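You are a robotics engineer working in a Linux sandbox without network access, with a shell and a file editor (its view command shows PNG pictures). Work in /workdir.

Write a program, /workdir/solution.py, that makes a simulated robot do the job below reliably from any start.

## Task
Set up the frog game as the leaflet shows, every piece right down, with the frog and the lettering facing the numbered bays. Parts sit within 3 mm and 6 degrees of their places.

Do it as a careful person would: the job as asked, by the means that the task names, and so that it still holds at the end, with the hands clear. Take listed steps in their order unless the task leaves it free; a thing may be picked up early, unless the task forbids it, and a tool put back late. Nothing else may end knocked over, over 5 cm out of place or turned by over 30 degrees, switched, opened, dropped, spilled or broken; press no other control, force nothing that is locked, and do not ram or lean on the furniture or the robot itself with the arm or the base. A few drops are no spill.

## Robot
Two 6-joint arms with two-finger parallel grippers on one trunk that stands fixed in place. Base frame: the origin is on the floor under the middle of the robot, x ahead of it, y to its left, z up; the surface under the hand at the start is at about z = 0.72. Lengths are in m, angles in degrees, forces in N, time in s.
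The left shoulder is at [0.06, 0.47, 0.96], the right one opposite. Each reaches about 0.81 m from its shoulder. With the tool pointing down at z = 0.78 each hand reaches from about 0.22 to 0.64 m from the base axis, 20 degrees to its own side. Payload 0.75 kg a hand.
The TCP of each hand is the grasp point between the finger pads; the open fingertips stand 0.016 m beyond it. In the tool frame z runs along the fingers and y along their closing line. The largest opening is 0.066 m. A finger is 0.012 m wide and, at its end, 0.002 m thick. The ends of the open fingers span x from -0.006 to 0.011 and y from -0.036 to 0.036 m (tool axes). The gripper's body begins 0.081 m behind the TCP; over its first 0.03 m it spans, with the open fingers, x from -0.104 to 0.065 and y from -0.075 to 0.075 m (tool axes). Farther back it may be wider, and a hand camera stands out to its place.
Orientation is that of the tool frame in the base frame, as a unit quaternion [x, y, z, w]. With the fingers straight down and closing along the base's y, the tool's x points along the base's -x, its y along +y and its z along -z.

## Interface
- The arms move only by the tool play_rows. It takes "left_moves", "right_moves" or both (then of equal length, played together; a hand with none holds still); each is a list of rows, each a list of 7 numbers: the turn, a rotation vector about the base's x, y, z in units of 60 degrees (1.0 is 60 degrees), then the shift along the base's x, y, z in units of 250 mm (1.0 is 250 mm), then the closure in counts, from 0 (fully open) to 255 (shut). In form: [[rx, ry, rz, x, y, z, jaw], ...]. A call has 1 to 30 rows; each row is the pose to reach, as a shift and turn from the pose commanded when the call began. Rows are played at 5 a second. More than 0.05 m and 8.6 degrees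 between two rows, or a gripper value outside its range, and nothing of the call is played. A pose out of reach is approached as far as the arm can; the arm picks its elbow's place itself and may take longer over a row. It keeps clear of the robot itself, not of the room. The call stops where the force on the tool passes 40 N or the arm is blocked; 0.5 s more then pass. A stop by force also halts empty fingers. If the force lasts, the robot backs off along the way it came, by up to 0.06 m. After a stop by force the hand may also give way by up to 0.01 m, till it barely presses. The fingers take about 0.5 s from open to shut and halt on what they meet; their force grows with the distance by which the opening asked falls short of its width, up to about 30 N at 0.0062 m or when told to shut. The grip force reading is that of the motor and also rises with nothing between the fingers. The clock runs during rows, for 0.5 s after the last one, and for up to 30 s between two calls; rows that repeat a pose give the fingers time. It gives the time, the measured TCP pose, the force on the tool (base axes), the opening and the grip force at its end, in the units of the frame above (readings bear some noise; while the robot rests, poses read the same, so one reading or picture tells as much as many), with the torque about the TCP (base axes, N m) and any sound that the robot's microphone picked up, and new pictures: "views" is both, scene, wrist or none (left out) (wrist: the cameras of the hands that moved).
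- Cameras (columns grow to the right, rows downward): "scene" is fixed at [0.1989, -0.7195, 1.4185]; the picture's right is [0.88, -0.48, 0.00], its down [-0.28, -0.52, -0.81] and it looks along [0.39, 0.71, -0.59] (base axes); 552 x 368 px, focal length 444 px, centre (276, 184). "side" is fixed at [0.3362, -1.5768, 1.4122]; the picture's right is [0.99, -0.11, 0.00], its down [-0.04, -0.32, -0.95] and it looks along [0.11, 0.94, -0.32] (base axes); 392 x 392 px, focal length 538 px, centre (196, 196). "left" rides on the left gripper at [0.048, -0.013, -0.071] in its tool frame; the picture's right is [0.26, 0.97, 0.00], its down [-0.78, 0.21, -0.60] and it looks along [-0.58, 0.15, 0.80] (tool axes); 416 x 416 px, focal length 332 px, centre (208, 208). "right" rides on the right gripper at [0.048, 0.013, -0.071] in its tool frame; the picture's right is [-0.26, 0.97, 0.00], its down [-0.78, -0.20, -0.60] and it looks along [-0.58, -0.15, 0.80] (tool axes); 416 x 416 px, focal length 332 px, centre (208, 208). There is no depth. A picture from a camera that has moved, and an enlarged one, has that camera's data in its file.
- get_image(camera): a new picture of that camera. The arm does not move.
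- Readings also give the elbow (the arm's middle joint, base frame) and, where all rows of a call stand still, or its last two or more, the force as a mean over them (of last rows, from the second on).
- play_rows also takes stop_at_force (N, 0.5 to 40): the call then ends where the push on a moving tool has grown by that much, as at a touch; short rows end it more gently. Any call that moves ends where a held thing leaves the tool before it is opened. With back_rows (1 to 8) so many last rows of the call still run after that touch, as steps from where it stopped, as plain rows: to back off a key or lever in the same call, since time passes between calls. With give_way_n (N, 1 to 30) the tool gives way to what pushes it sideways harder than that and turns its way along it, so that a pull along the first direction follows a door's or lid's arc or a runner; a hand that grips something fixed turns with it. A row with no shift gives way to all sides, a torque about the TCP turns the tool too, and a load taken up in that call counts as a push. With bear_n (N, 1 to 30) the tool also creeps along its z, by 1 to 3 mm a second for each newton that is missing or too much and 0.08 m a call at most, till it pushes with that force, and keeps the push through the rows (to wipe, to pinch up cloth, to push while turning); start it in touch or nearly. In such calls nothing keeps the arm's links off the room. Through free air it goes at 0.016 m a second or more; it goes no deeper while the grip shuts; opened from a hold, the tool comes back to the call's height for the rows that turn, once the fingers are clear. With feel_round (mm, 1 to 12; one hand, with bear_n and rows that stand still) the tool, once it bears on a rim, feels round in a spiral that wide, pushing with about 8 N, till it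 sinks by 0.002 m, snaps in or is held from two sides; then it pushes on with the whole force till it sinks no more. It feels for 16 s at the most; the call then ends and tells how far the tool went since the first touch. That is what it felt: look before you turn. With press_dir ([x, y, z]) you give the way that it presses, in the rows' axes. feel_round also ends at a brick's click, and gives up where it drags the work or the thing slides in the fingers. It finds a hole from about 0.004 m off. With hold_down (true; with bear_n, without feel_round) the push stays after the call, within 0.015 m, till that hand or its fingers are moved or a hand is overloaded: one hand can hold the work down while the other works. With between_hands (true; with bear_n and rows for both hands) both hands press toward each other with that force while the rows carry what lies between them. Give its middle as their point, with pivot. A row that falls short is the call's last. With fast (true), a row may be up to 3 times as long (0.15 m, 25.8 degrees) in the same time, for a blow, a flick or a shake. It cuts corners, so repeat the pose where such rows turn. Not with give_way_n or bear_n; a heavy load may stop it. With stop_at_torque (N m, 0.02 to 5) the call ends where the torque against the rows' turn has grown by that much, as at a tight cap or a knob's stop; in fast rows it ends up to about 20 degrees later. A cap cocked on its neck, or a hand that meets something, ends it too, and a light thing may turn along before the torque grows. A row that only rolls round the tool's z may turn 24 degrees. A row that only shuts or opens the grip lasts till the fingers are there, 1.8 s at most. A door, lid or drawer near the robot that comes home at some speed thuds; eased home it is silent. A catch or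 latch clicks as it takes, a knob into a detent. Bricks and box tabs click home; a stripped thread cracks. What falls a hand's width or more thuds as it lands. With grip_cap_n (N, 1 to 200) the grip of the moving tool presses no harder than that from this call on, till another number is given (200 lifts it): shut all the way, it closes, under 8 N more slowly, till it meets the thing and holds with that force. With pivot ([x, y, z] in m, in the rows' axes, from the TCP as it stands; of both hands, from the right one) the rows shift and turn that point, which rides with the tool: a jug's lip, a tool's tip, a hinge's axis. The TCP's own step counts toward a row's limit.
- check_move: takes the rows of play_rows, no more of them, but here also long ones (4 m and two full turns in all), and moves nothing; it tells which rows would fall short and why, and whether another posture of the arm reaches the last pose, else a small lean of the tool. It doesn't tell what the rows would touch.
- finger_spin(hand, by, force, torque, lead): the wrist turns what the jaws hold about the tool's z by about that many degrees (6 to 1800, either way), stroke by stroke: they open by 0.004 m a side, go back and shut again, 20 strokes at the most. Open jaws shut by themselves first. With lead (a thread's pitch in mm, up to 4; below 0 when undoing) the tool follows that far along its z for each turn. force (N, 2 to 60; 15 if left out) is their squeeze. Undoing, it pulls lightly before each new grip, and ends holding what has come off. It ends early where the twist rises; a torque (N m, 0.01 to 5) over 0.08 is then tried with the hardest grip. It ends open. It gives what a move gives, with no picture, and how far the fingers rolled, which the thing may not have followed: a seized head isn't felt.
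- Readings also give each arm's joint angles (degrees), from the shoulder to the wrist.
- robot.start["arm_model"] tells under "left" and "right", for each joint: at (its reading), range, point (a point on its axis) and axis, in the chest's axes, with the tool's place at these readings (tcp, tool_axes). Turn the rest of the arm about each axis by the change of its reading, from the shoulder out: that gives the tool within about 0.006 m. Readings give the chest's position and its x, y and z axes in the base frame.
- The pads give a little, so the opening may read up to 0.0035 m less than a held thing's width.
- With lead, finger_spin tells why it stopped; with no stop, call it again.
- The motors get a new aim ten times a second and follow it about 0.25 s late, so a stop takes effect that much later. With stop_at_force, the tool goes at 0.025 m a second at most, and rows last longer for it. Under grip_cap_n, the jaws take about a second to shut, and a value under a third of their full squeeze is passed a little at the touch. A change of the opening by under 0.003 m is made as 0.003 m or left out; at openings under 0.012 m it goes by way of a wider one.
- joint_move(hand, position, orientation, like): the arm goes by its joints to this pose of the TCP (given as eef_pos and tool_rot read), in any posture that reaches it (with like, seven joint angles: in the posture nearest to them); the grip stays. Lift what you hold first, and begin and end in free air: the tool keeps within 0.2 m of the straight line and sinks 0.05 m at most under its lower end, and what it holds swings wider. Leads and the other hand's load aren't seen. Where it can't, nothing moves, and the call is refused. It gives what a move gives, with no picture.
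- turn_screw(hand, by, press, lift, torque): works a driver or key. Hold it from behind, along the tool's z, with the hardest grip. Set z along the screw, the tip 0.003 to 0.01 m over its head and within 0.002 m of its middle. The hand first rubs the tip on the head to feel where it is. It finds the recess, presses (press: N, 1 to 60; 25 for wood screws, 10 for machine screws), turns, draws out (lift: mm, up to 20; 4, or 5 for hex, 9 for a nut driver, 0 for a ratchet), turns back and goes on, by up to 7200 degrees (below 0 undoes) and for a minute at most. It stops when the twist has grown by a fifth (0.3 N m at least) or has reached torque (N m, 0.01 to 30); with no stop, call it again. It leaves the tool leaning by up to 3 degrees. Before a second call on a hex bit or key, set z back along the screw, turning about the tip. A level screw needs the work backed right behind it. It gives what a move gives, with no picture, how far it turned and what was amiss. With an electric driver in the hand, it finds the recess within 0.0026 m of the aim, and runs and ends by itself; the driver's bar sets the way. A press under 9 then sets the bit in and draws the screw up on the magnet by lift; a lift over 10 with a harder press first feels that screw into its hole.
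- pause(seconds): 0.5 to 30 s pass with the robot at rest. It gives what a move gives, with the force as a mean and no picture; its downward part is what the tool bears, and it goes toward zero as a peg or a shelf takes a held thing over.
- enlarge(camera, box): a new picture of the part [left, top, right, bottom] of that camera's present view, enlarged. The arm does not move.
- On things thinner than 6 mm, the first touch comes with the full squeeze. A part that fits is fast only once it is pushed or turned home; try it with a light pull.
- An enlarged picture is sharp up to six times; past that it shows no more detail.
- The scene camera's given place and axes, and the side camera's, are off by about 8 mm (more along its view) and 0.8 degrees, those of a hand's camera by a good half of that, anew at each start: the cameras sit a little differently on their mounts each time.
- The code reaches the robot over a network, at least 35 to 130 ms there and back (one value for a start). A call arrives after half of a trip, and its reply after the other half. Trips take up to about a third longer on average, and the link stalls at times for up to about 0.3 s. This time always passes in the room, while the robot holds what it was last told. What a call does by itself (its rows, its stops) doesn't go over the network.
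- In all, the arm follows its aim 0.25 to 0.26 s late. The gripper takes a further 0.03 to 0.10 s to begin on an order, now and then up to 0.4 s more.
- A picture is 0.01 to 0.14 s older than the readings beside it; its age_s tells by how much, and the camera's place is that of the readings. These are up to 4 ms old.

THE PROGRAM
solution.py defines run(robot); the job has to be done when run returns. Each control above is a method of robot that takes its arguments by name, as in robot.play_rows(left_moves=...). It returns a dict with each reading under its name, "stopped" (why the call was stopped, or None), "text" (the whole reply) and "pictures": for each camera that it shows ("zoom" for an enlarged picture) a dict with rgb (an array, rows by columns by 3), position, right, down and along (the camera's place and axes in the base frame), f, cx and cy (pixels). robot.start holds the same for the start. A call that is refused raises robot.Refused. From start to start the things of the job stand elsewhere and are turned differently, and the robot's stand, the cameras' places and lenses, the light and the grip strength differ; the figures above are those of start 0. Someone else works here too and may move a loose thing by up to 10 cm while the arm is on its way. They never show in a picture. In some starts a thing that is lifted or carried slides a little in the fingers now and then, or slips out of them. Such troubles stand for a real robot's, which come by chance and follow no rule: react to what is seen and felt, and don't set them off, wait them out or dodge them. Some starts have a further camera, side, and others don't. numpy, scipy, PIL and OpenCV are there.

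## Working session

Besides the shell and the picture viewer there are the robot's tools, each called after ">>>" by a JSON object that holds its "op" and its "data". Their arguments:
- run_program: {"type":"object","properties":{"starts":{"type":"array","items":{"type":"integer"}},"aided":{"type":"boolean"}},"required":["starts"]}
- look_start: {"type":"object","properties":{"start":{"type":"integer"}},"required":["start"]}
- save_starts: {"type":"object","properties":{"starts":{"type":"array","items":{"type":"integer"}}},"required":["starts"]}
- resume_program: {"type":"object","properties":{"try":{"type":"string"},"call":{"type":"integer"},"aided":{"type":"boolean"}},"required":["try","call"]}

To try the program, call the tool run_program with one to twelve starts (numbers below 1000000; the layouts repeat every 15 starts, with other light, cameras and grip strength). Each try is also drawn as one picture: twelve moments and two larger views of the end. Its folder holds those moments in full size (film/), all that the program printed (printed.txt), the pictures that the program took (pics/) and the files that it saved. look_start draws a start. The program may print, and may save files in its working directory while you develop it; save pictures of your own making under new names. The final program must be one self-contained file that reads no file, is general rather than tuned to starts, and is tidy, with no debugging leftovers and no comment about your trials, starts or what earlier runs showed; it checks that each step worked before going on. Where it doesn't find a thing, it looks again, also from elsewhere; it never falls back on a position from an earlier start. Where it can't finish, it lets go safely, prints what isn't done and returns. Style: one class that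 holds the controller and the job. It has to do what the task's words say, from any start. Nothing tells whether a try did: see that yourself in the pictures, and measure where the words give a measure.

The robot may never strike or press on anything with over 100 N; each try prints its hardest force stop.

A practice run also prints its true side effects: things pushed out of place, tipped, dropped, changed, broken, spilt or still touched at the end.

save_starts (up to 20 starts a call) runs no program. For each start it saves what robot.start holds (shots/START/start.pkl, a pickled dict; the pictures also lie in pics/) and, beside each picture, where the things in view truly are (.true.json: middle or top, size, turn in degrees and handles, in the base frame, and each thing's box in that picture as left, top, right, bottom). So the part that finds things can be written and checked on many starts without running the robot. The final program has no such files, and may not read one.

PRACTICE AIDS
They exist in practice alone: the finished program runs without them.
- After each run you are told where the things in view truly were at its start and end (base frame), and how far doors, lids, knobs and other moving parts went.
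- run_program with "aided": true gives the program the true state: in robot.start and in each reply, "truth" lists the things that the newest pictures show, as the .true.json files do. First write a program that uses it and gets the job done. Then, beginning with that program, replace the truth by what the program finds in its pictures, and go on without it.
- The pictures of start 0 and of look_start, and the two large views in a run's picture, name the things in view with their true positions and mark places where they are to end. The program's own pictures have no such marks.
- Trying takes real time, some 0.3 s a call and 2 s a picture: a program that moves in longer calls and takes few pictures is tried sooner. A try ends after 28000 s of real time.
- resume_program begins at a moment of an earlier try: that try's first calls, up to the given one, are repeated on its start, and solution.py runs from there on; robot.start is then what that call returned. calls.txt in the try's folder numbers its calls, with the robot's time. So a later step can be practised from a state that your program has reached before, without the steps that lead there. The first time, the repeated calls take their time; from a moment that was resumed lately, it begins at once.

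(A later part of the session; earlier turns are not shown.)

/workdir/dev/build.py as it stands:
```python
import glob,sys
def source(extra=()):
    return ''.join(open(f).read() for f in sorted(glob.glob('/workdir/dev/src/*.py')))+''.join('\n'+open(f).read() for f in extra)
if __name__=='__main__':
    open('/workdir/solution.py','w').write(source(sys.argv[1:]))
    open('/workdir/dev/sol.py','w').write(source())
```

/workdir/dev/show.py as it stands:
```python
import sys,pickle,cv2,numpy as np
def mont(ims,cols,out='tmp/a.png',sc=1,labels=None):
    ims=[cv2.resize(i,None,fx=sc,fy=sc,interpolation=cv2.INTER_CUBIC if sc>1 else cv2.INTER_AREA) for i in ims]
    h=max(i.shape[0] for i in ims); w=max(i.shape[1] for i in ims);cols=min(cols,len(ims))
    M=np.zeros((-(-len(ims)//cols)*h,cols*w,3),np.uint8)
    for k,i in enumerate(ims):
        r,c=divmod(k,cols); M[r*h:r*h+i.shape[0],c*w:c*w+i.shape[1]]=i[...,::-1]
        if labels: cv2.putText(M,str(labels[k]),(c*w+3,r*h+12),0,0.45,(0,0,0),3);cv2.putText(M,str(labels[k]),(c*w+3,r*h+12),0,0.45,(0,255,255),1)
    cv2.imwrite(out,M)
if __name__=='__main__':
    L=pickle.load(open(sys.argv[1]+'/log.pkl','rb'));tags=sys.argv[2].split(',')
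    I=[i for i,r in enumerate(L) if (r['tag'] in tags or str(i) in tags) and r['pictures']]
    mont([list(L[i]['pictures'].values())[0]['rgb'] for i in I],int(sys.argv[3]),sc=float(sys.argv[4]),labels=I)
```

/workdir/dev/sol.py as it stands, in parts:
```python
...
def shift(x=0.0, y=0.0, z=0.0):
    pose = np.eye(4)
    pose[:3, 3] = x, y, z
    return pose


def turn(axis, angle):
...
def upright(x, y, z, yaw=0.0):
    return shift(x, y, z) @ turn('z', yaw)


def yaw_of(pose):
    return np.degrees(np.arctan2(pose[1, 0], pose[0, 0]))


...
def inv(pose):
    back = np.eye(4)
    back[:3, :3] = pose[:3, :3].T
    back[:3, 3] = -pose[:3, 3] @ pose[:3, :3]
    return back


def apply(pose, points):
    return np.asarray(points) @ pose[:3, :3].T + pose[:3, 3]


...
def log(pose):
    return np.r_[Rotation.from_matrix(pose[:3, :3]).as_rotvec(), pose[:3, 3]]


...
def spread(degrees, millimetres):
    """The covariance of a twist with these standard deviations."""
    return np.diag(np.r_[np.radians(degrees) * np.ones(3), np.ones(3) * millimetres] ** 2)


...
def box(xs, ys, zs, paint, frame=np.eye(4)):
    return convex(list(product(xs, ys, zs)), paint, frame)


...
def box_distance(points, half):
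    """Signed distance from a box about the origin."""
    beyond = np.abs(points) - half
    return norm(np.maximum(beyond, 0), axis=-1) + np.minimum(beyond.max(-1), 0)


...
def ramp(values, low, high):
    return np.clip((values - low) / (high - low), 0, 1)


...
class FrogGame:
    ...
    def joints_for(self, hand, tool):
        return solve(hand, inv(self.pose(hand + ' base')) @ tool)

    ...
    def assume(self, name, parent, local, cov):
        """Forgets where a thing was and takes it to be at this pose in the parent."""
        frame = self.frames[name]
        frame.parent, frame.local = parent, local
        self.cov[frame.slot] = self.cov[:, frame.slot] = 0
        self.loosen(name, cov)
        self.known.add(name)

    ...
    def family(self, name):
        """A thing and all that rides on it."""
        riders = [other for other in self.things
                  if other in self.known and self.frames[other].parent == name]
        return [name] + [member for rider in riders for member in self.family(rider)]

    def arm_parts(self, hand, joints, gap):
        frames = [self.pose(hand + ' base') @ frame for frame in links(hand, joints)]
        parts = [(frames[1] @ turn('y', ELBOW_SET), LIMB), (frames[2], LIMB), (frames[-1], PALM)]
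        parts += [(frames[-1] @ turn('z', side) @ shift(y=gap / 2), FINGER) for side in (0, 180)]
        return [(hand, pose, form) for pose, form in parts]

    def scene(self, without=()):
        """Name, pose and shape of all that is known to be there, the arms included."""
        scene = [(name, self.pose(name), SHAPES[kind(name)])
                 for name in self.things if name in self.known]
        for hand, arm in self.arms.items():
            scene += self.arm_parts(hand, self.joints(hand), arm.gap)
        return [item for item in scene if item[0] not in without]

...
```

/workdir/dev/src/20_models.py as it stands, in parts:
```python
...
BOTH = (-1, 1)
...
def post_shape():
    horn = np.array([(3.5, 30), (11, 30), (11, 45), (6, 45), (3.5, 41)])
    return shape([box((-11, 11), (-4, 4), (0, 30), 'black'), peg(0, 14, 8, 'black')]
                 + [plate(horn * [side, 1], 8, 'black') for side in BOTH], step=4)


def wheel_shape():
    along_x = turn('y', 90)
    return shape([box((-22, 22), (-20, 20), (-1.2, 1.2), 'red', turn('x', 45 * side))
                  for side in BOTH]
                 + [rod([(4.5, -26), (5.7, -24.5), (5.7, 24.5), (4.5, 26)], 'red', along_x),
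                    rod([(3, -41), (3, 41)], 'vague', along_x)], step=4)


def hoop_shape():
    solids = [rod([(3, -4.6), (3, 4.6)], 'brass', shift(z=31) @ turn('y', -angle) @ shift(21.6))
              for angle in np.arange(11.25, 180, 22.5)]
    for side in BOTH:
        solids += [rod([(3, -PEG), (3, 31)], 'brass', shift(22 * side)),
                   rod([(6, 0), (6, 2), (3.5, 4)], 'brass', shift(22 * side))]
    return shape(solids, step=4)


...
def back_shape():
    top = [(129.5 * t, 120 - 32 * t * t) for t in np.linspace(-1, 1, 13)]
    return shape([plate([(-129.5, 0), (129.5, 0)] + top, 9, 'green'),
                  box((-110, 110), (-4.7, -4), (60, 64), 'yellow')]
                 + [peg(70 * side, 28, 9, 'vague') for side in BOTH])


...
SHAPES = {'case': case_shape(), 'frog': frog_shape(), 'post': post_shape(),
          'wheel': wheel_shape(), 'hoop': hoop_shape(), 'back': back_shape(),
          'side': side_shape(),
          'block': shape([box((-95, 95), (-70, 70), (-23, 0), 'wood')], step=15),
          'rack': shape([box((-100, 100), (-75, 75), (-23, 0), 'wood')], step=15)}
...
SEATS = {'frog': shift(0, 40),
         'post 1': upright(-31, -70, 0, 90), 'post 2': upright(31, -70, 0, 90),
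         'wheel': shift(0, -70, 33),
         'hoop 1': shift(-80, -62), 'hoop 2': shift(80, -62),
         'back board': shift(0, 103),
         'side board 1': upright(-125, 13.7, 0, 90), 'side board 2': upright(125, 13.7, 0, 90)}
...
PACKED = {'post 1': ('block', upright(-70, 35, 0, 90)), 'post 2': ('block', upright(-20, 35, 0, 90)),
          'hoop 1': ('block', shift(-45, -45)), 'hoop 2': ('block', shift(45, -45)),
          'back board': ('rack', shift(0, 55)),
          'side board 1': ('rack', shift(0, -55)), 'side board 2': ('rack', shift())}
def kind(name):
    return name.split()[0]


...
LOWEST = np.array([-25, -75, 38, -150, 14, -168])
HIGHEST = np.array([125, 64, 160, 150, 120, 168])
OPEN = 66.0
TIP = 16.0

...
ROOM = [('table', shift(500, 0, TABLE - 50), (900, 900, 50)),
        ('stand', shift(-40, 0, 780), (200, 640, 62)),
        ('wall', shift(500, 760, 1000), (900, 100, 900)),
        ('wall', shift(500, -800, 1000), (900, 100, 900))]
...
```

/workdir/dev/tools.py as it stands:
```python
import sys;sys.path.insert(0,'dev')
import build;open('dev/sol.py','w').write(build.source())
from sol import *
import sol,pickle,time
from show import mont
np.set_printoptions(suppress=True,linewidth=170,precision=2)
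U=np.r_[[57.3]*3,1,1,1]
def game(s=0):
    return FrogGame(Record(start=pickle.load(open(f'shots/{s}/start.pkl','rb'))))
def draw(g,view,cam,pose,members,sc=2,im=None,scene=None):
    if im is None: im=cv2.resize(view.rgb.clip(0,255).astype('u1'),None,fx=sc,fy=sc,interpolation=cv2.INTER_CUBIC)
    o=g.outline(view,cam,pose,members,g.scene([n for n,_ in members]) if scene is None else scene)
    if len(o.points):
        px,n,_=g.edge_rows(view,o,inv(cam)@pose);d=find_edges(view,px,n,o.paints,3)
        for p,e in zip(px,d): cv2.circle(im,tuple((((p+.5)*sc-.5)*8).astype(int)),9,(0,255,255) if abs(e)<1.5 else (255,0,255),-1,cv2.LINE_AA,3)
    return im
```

View /workdir/tmp/a.png

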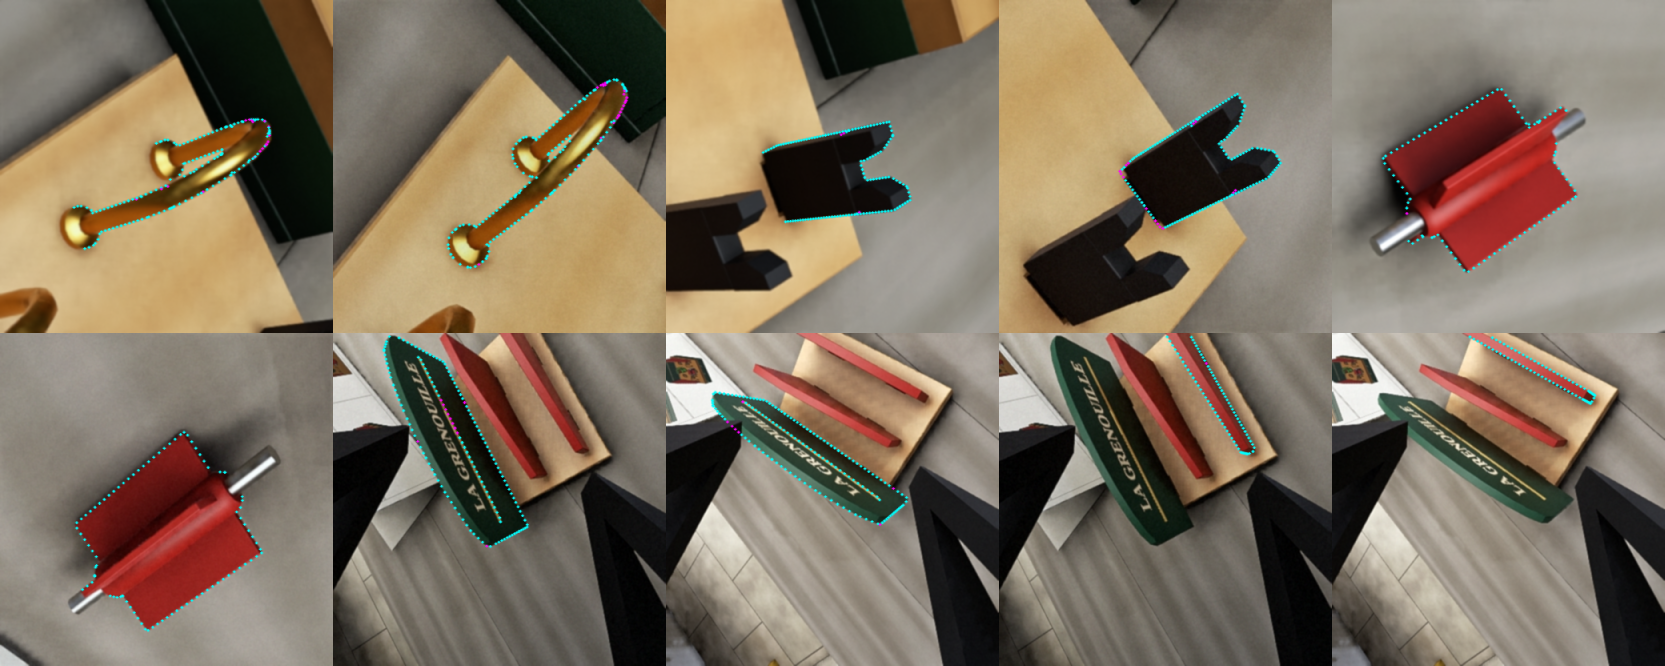

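```bash
cd /workdir && python3 - <<'E'
f='dev/src/20_models.py';s=open(f).read()
s=s.replace("[(3.5, 30), (11, 30), (11, 45), (6, 45), (3.5, 41)]","[(3.6, 30.5), (11, 30.5), (11, 45), (7, 45), (3.6, 40)]").replace("(-4, 4), (0, 30), 'black')","(-4, 4), (0, 30.5), 'black')")
s=s.replace("box((-22, 22), (-20, 20), (-1.2, 1.2)","box((-23, 23), (-20, 20), (-1.1, 1.1)").replace("[(4.5, -26), (5.7, -24.5), (5.7, 24.5), (4.5, 26)]","[(5, -26), (6.3, -24), (6.3, 24), (5, 26)]")
s=s.replace("(6, 2), (3.5, 4)","(6, 2.5), (3.5, 4)")
s=s.replace("    top = [(129.5 * t, 120 - 32 * t * t) for t in np.linspace(-1, 1, 13)]\n","    heights = (120, 119.4, 118, 115.3, 111, 104.5, 90.5)\n    top = [(129.4 * side * i / 6, z) for i, z in enumerate(heights) for side in BOTH]\n").replace("(-129.5, 0), (129.5, 0)","(-129.4, 0), (129.4, 0)").replace("(60, 64), 'yellow'","(57.7, 62.3), 'yellow'").replace("shift(0, -70, 33)","shift(0, -70, 33.5)")
s+='''def grasp(pad, yaw, lean, width, cost=0.0, depth=7.0):
    """A tool pose in a part's frame; the fingertips reach this depth beyond the pad point."""
    tool = upright(*pad, yaw) @ turn('y', 180 - lean) @ shift(z=depth - TIP)
    return [Record(tool=tool @ turn('z', roll), width=width, cost=cost + (lean / 25) ** 2)
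            for roll in (0, 180)]


def grasp_table():
    table = {name: [] for name in SHAPES}
    for lean in range(-70, 71, 10):
        sine, cosine = np.sin(np.radians(lean)), np.cos(np.radians(lean))
        table['frog'] += grasp((0, 1, 31), 90, lean, 41, depth=3 + max(lean, 0) / 15)
        table['post'] += grasp((0, 0, 26), 0, lean, 8) + grasp((0, 0, 33), 90, lean, 22, 1.5)
        table['wheel'] += grasp((0, 0, 13), 0, lean, 30, depth=13)
        table['hoop'] += (grasp((-22 * sine, 0, 31 + 22 * cosine), 0, lean, 6, 1, 10)
                          + grasp((0, 0, 25), 90, lean, 50, 1))
        for x, z in ((0, 108), (-50 * np.sign(lean), 104)):
            table['back'] += grasp((x, 0, z), 0, lean, 9, abs(x) / 15, 14)
        for x, z in ((5, 60), (50, 70) if lean < 0 else (-40, 44)):
            table['side'] += grasp((x, 0, z), 0, lean, 9, abs(x) / 20, 14)
    return table


GRASPS = grasp_table()
# Turns that leave a part looking the same.
TWINS = {'post': [np.eye(4), turn('z', 180)], 'hoop': [np.eye(4), turn('z', 180)],
         'wheel': [np.eye(4), turn('z', 180)]}


'''
open(f,'w').write(s)
E
cat > dev/src/50_plan.py <<'E'
    # --------------------------------------------------------------------- planning

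    def obstacles(self, without):
        """Nested boxes round all but the named things; an arm gets a wider berth."""
        found = [(pose, np.array(half), [], 0) for name, pose, half in ROOM if name not in without]
        for name, pose, form in self.scene(without):
            inner = [(inv(pose @ solid.frame), solid.half) for solid in form.solids]
            found.append((pose @ shift(*form.centre), form.half, inner, 25 * (name in self.arms)))
        return found

    @staticmethod
    def clearance(points, obstacles, enough=40.0):
        least = enough
        low, high = points.min(0), points.max(0)
        for pose, half, inner, berth in obstacles:
            extent = np.abs(pose[:3, :3]) @ half + least + berth
            if (pose[:3, 3] - extent > high).any() or (pose[:3, 3] + extent < low).any():
                continue
            near = points[(np.abs(apply(inv(pose), points)) < half + least + berth).all(1)]
            for back, size in (inner or [(inv(pose), half)]) if len(near) else ():
                least = min(least, box_distance(apply(back, near), size).min() - berth)
        return least

    def arm_points(self, hand, joints, gap=None):
        parts = self.arm_parts(hand, joints, self.arms[hand].gap if gap is None else gap)
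        return np.vstack([apply(pose, form.skin) for _, pose, form in parts])

    def strain(self, hand, tools):
        """How awkward the worst of these tool poses is for an arm; infinite out of reach."""
        worst, last = 0, None
        for tool in tools:
            joints = self.joints_for(hand, tool)
            if joints is None or last is not None and np.abs(joints - last).max() > 70:
                return np.inf
            room = np.minimum(joints - LOWEST, HIGHEST - joints)
            worst, last = max(worst, 3 * (ramp(room, 14, 0) ** 2).sum()), joints
        return worst

    def grasp_cost(self, hand, grip, pose, obstacles):
        """The cost of taking or leaving a part at this pose with this grasp."""
        tool = pose @ grip.tool
        cost = self.strain(hand, [tool @ shift(z=-STANDOFF), tool, shift(z=LIFT) @ tool])
        if cost == np.inf:
            return cost
        points = self.arm_points(hand, self.joints_for(hand, tool), min(OPEN, grip.width + SPARE))
        room = self.clearance(points, obstacles, 14)
        return cost + 4 * ramp(room, 14, 3) ** 2 if room > 3 else np.inf

E
sed -i 's/^TIP = 16.0/TIP = 16.0\nSPARE = 16.0\nSTANDOFF = 45.0\nLIFT = 45.0/' dev/src/20_models.py
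cat >> dev/tools.py <<'E'
LAY=pickle.load(open('tmp/layouts.pkl','rb'))
def layout(g,k):
    L=LAY[k];get=lambda n:[t for t in L if n in t['name']]
    P=lambda t,z:upright(t['centre'][0]*1000,t['centre'][1]*1000,720+z,t['yaw'])
    Z=spread(.01,.01)
    g.assume('case',None,P(get('case')[0],62),Z);g.assume('frog',None,P(get('iron')[0],15+8*(k==13))@shift(y=6),Z);g.assume('wheel',None,P(get('wheel')[0],15),Z)
    g.assume('rack',None,P(get('back')[0],23)@shift(y=-55),Z)
    if get('block'):B=P(get('block')[0],23)
    else:
        H=[P(t,23) for t in get('hoop')];B=min(H,key=lambda h:(inv(H[0])@h)[0,3])@shift(45,45)
    g.assume('block',None,B,Z)
    for n,(p,l) in PACKED.items():g.assume(n,p,l,Z)
E
cat > dev/cover.py <<'E'
from tools import *
for k in range(15):
  print('layout',k)
  for spot in (None,(400,0),(360,0),(320,0)):
    g=game();layout(g,k);out=[];home=g.pose('case')
    for n,seat in SEATS.items():
        h='left' if 'board' in n else 'right'
        g.known.discard('case') if spot else 0
        ob=g.obstacles([n,'left','right']+g.family('case'));G=GRASPS[kind(n)]
        pick=np.array([g.grasp_cost(h,x,g.pose(n),ob) for x in G])
        g.known.add('case')
        if spot:g.frames['case'].local=upright(*spot,782,yaw_of(home))
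        ob=g.obstacles([n,'left','right']+(g.family('block')+g.family('rack') if spot else []))
        put=np.array([x.cost+min(g.grasp_cost(h,x,g.pose('case')@seat@t,ob) for t in TWINS.get(kind(n),[np.eye(4)])) for x in G])
        c=(pick+put).min();out.append('%5.1f'%c if c<99 else '   '+('P' if pick.min()>99 else '-')+('S' if put.min()>99 else '-'))
        g.assume(n,'case',seat,spread(0,0))
    print('  %-16s'%str(spot or (int(home[0,3]),int(home[1,3]),int(yaw_of(home)))),*out)
E
time python3 dev/cover.py
```

```text
layout 0
  (503, 90, 3)        PS   2.1   8.6   4.4   2.3    -S   0.0   0.2    -S
  (400, 0)            P-   0.0   0.0   1.2   1.0   1.4   0.0   0.2   3.2
  (360, 0)            P-   0.0   0.0   1.2   1.0   1.2   0.0   0.2   1.2
  (320, 0)            P-   0.0   0.0   1.2   1.0   1.0   0.0   0.3   0.6
layout 1
  (470, -42, 80)     0.2   0.9   4.4   3.8   1.2   5.9    P-    -S    --
  (400, 0)           0.2   0.6   3.0   3.7   1.0   4.1    P-    -S    --
  (360, 0)           0.0   0.2   2.1   3.7   1.0   2.4    P-    -S   7.0
  (320, 0)           0.0   0.2   0.9   3.7   1.0   1.8    P-    -S   6.3
layout 2
  (536, -22, -91)     --   2.1   0.2    P-   4.3   1.0    -S   1.1    -S
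  (400, 0)           0.7   0.2   0.0    P-   1.6   1.0   5.4   0.2    -S
  (360, 0)           0.2   0.0   0.0    P-   1.6   1.0   3.1   0.2    -S
  (320, 0)           0.0   0.0   0.0    P-   1.2   1.0   2.2   0.2    -S
layout 3
  (553, 32, 6)        PS   3.0   6.5    P-   1.6    -S   0.6   0.4    -S
  (400, 0)            P-   0.1   0.0    P-   1.0   1.6   0.0   0.2   2.1
  (360, 0)            P-   0.1   0.0    P-   1.0   1.2   0.0   0.2   0.9
  (320, 0)            P-   0.1   0.0    P-   1.0   1.0   0.0   0.3   0.4
layout 4
  (385, 62, 177)     2.5    -S   3.7    PS    -S    -S   1.5   1.8   0.2
  (400, 0)           0.0   2.4   0.8    P-    -S   2.5  12.2   8.0   0.2
  (360, 0)           0.0   1.5   0.6    P-    -S   1.7   8.3   3.4   0.2
  (320, 0)           0.0   0.7   0.2    P-   4.7   1.2   5.5   1.7   0.3
layout 5
  (373, -11, 14)     0.6   0.0   0.0   5.3   1.0   1.2   5.2   0.3    --
  (400, 0)           0.7   0.0   0.1   5.3   1.0   1.6   5.2   0.3    --
  (360, 0)           0.6   0.0   0.0   5.3   1.0   1.2   5.2   0.3    --
  (320, 0)           0.6   0.0   0.0   5.3   1.0   1.0   5.2   0.3    --
layout 6
  (474, 82, -169)     --    -S    -S    -S    -S  10.5    P-   6.2    P-
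  (400, 0)           0.0   5.4   2.1   1.7   6.9   1.2    PS   4.3    P-
  (360, 0)           0.0   3.0   2.1   1.3   4.7   1.0    PS   2.4    P-
  (320, 0)           0.0   2.8   2.1   0.6   2.8   1.0    PS   1.2    P-
layout 7
  (547, 36, -95)      -S   6.2   3.0    P-    -S   1.6    -S   0.9    -S
  (400, 0)           1.4   0.2   0.0    P-   1.6   1.0   4.0   0.2    -S
  (360, 0)           0.2   0.1   0.0    P-   1.6   1.0   2.0   0.2    -S
  (320, 0)           0.0   0.1   0.0    P-   1.2   1.0   0.9   0.2    -S
layout 8
  (336, 105, -107)    -S    --    --    P-   4.4   1.0   0.0   0.2   0.3
  (400, 0)           1.3   8.4   2.7    P-   2.2   1.0    --   0.2   6.8
  (360, 0)           0.2    --   2.7    P-   1.8   1.0   4.7   0.2   5.0
  (320, 0)           0.0    --   3.1    P-   1.8   1.0   2.2   0.2   3.5
layout 9
  (556, 105, 97)      -S    -S    -S    PS    -S    -S    --    -S   0.2
  (400, 0)           0.0   0.9   4.5    P-   1.2   6.4    --    -S   0.2
  (360, 0)           0.0   0.8   2.1    P-   1.0   3.9    --    -S   0.2
  (320, 0)           0.0   0.8   0.8    P-   1.0   2.4    --    -S   0.2
layout 10
  (467, 123, -172)    PS    -S    -S    -S    -S    -S    P-   3.3   0.2
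  (400, 0)            P-   3.7   0.7   2.7    -S   1.2    PS   3.4   0.2
  (360, 0)            P-   1.9   0.3   1.8   4.6   1.2    PS   1.7   0.2
  (320, 0)            P-   0.7   0.2   1.1   3.0   1.0    PS   0.9   0.2
layout 11
  (478, 19, -91)      P-   2.5   0.2   1.7   4.1   1.0  10.3   0.2    -S
  (400, 0)            P-   0.2   0.0   1.3   1.6   1.0   2.9   0.2    -S
  (360, 0)            P-   0.0   0.0   1.3   1.6   1.0   1.4   0.2    -S
  (320, 0)            P-   0.0   0.0   1.3   1.2   1.0   0.6   0.2    -S
layout 12
  (380, 58, -99)      -S    --   1.5   0.2   2.7   1.0   1.4   0.2   2.0
  (400, 0)           0.9   2.0   1.5   0.0   1.7   1.0   7.6   0.2    -S
  (360, 0)           0.2   1.9   1.5   0.0   1.7   1.0   2.8   0.2    -S
  (320, 0)           0.0   2.3   1.6   0.0   1.3   1.0   1.4   0.2   7.4
layout 13
  (495, -62, 21)      --   0.0   2.1    P-   1.0   2.4   2.4   4.6    -S
  (400, 0)           1.1   0.0   0.2    P-   1.0   1.6   0.0   0.2   0.9
  (360, 0)           0.2   0.0   0.0    P-   1.0   1.2   0.0   0.2   0.4
  (320, 0)           0.2   0.0   0.0    P-   1.0   1.2   0.0   0.2   0.2
layout 14
  (508, 64, -98)      -S   5.2   2.9   4.7    -S   1.5    -S   0.4   9.4
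  (400, 0)           0.9   0.6   0.0   0.2   1.6   1.0   4.7   0.2    -S
  (360, 0)           0.2   0.1   0.0   0.2   1.6   1.0   2.6   0.2    -S
  (320, 0)           0.0   0.0   0.0   0.2   1.2   1.0   1.4   0.2   8.4
real	0m29.694s
user	0m29.581s
sys	0m0.138s
```

```bash
cd /workdir
python3 - <<'E'
import pickle,numpy as np
L=pickle.load(open('runs/006_start4/log.pkl','rb'))
n=0
for i,r in enumerate(L):
    if r['tag'] in('block_full','hoop','post') and n<12:
        n+=1
        if n>7:print(r['tag'],{k:(v if k!='rgb' else v.shape) for k,v in list(r['pictures'].values())[0].items()},r['text'][:300])
L=pickle.load(open('runs/008_start7/log.pkl','rb'))
for r in L:
    if r['stopped']: print(r['text'][:1500]);break
E
tail -30 runs/008_start7/printed.txt | cut -c1-220; cat dev/e5.py | tail -32
```

```text
block_full {'position': array([ 0.3749, -0.3838,  0.8951]), 'right': array([-0.0362,  0.6481,  0.7607]), 'down': array([ 0.7441, -0.4907,  0.4535]), 'along': array([ 0.6672,  0.5824, -0.4645]), 'f': 331.9, 'cx': 208.0, 'cy': 208.0, 'age_s': 0.045, 'rgb': (416, 416, 3)} taken
block_full {'position': array([ 0.602 , -0.3846,  0.8966]), 'right': array([-0.918 , -0.2827,  0.2781]), 'down': array([0.1493, 0.4033, 0.9028]), 'along': array([-0.3674,  0.8703, -0.328 ]), 'f': 331.9, 'cx': 208.0, 'cy': 208.0, 'age_s': 0.044, 'rgb': (416, 416, 3)} taken
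hoop {'position': array([ 0.406 , -0.1311,  0.9927]), 'right': array([-0.4857,  0.8677, -0.1053]), 'down': array([0.7569, 0.4779, 0.4457]), 'along': array([ 0.4371,  0.1367, -0.8889]), 'f': 995.5, 'cx': 208.0, 'cy': 531.5, 'age_s': 0.05, 'rgb': (416, 416, 3)} 3.00 times; it has an f, cx and cy of its own
post {'position': array([ 0.4879, -0.12  ,  0.9977]), 'right': array([0.5019, 0.861 , 0.0823]), 'down': array([ 0.7457, -0.4789,  0.4632]), 'along': array([ 0.4383, -0.1712, -0.8824]), 'f': 995.5, 'cx': 208.0, 'cy': 531.5, 'age_s': 0.038, 'rgb': (416, 416, 3)} 3.00 times; it has an f, cx and cy of its own
hoop {'position': array([ 0.2774, -0.1295,  0.9294]), 'right': array([-0.6973,  0.0101, -0.7167]), 'down': array([-0.2204,  0.9485,  0.2278]), 'along': array([ 0.6821,  0.3169, -0.6591]), 'f': 995.5, 'cx': 208.0, 'cy': 531.5, 'age_s': 0.042, 'rgb': (416, 416, 3)} 3.00 times; it has an f, cx and cy of its own
    def to(h,T):
        q=ik(h,T)-off[h]+BIAS;dr[h]=np.sign(q-BIAS-Q(h));cmd[h]=q;x.jm(h,fk(h,q))
    def raw(h,q,**k):
        A,B=fk(h,cmd[h]),fk(h,q);cmd[h]=q
        r=x.shift(h,B[:3,3]-A[:3,3],rv=Rot.from_matrix(B[:3,:3]@A[:3,:3].T).as_rotvec(degrees=True),**k);r['q']=(h,q)
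        if r['stopped']:print('STOP',r['stopped'])
        return r
    def step(h,e,**k):
        e=np.where(abs(e)>.07,e,0);d=np.where(e!=0,np.sign(e),dr[h]);q=cmd[h]+e+(d-dr[h])*BAND*.9;dr[h]=d;return raw(h,q,**k)
    def servo(h,T): step(h,ik(h,T)-off[h]-Q(h),hold=3)
    up=lambda z:pose(p=[0,0,z])
    rng=np.random.default_rng(0)
    for h in SH:
        for k,q in enumerate(([20,0,130,0,50,0],[20,25,90,30,60,40],[20,42,58,-40,60,-60],[20,52,40,10,45,100])):
            q=np.array(q,float);q[0]=-10;q[1]-=3;to(h,fk(h,q))
            for i in range(24):
                if i%4==0:d=rng.choice([-1,1],6) if i==0 else -d
                step(h,d*rng.uniform(.15,.6,6),hold=4)['tag']='id%d'%k
        x.jm(h,park[h])
    if get('case')['yaw']!=80:return
    t=get('case');C=pose(rz(t['yaw']),t['centre'][:2]+[.782]);h='right'
    T=pose(tool(30,0),(C@[-.072,.045,0,1])[:3])
    to(h,up(.15)@T);step(h,np.zeros(6),jaw=215,hold=3);to(h,up(.05)@T);servo(h,up(.03)@T);servo(h,up(.025)@T);servo(h,T)
    for d in(.02,.04,.06,.08,.1,.12,.115):
        servo(h,pose(p=[-d,0,0])@T);x.pic('scene','drag');print([(a['centre'],a['yaw'],a['tilt']) for a in x.log[-1]['truth'] if 'case' in a['name']],x.r[h+'_ft_force'],(fk(h,Q(h)+off[h])-T)[:3,3].round(4))
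    servo(h,pose(p=[-d,0,.05])@T);x.jm(h,park[h])
    t=get('side',1);h='left';T=pose(tool(t['yaw'],0),t['centre'][:2]+[.765+.016])
    if ik(h,T) is None:T=T@pose(rz(180))
    to(h,pose(T[:3,:3],[.5,.3,.95]));step(h,np.zeros(6),jaw=150,hold=3);to(h,up(.075)@T);servo(h,up(.07)@T);servo(h,up(.035)@T);servo(h,T);step(h,np.zeros(6),jaw=255,hold=4)
    for d in(.02,.04,.06,.08,.1): servo(h,pose(p=rz(t['yaw'])@[0,-d,0])@T)
    T=pose(p=rz(t['yaw'])@[0,-d,0])@T
    step(h,np.zeros(6),jaw=150,hold=3);servo(h,up(.05)@T);servo(h,up(.1)@T);x.jm(h,park[h])
```

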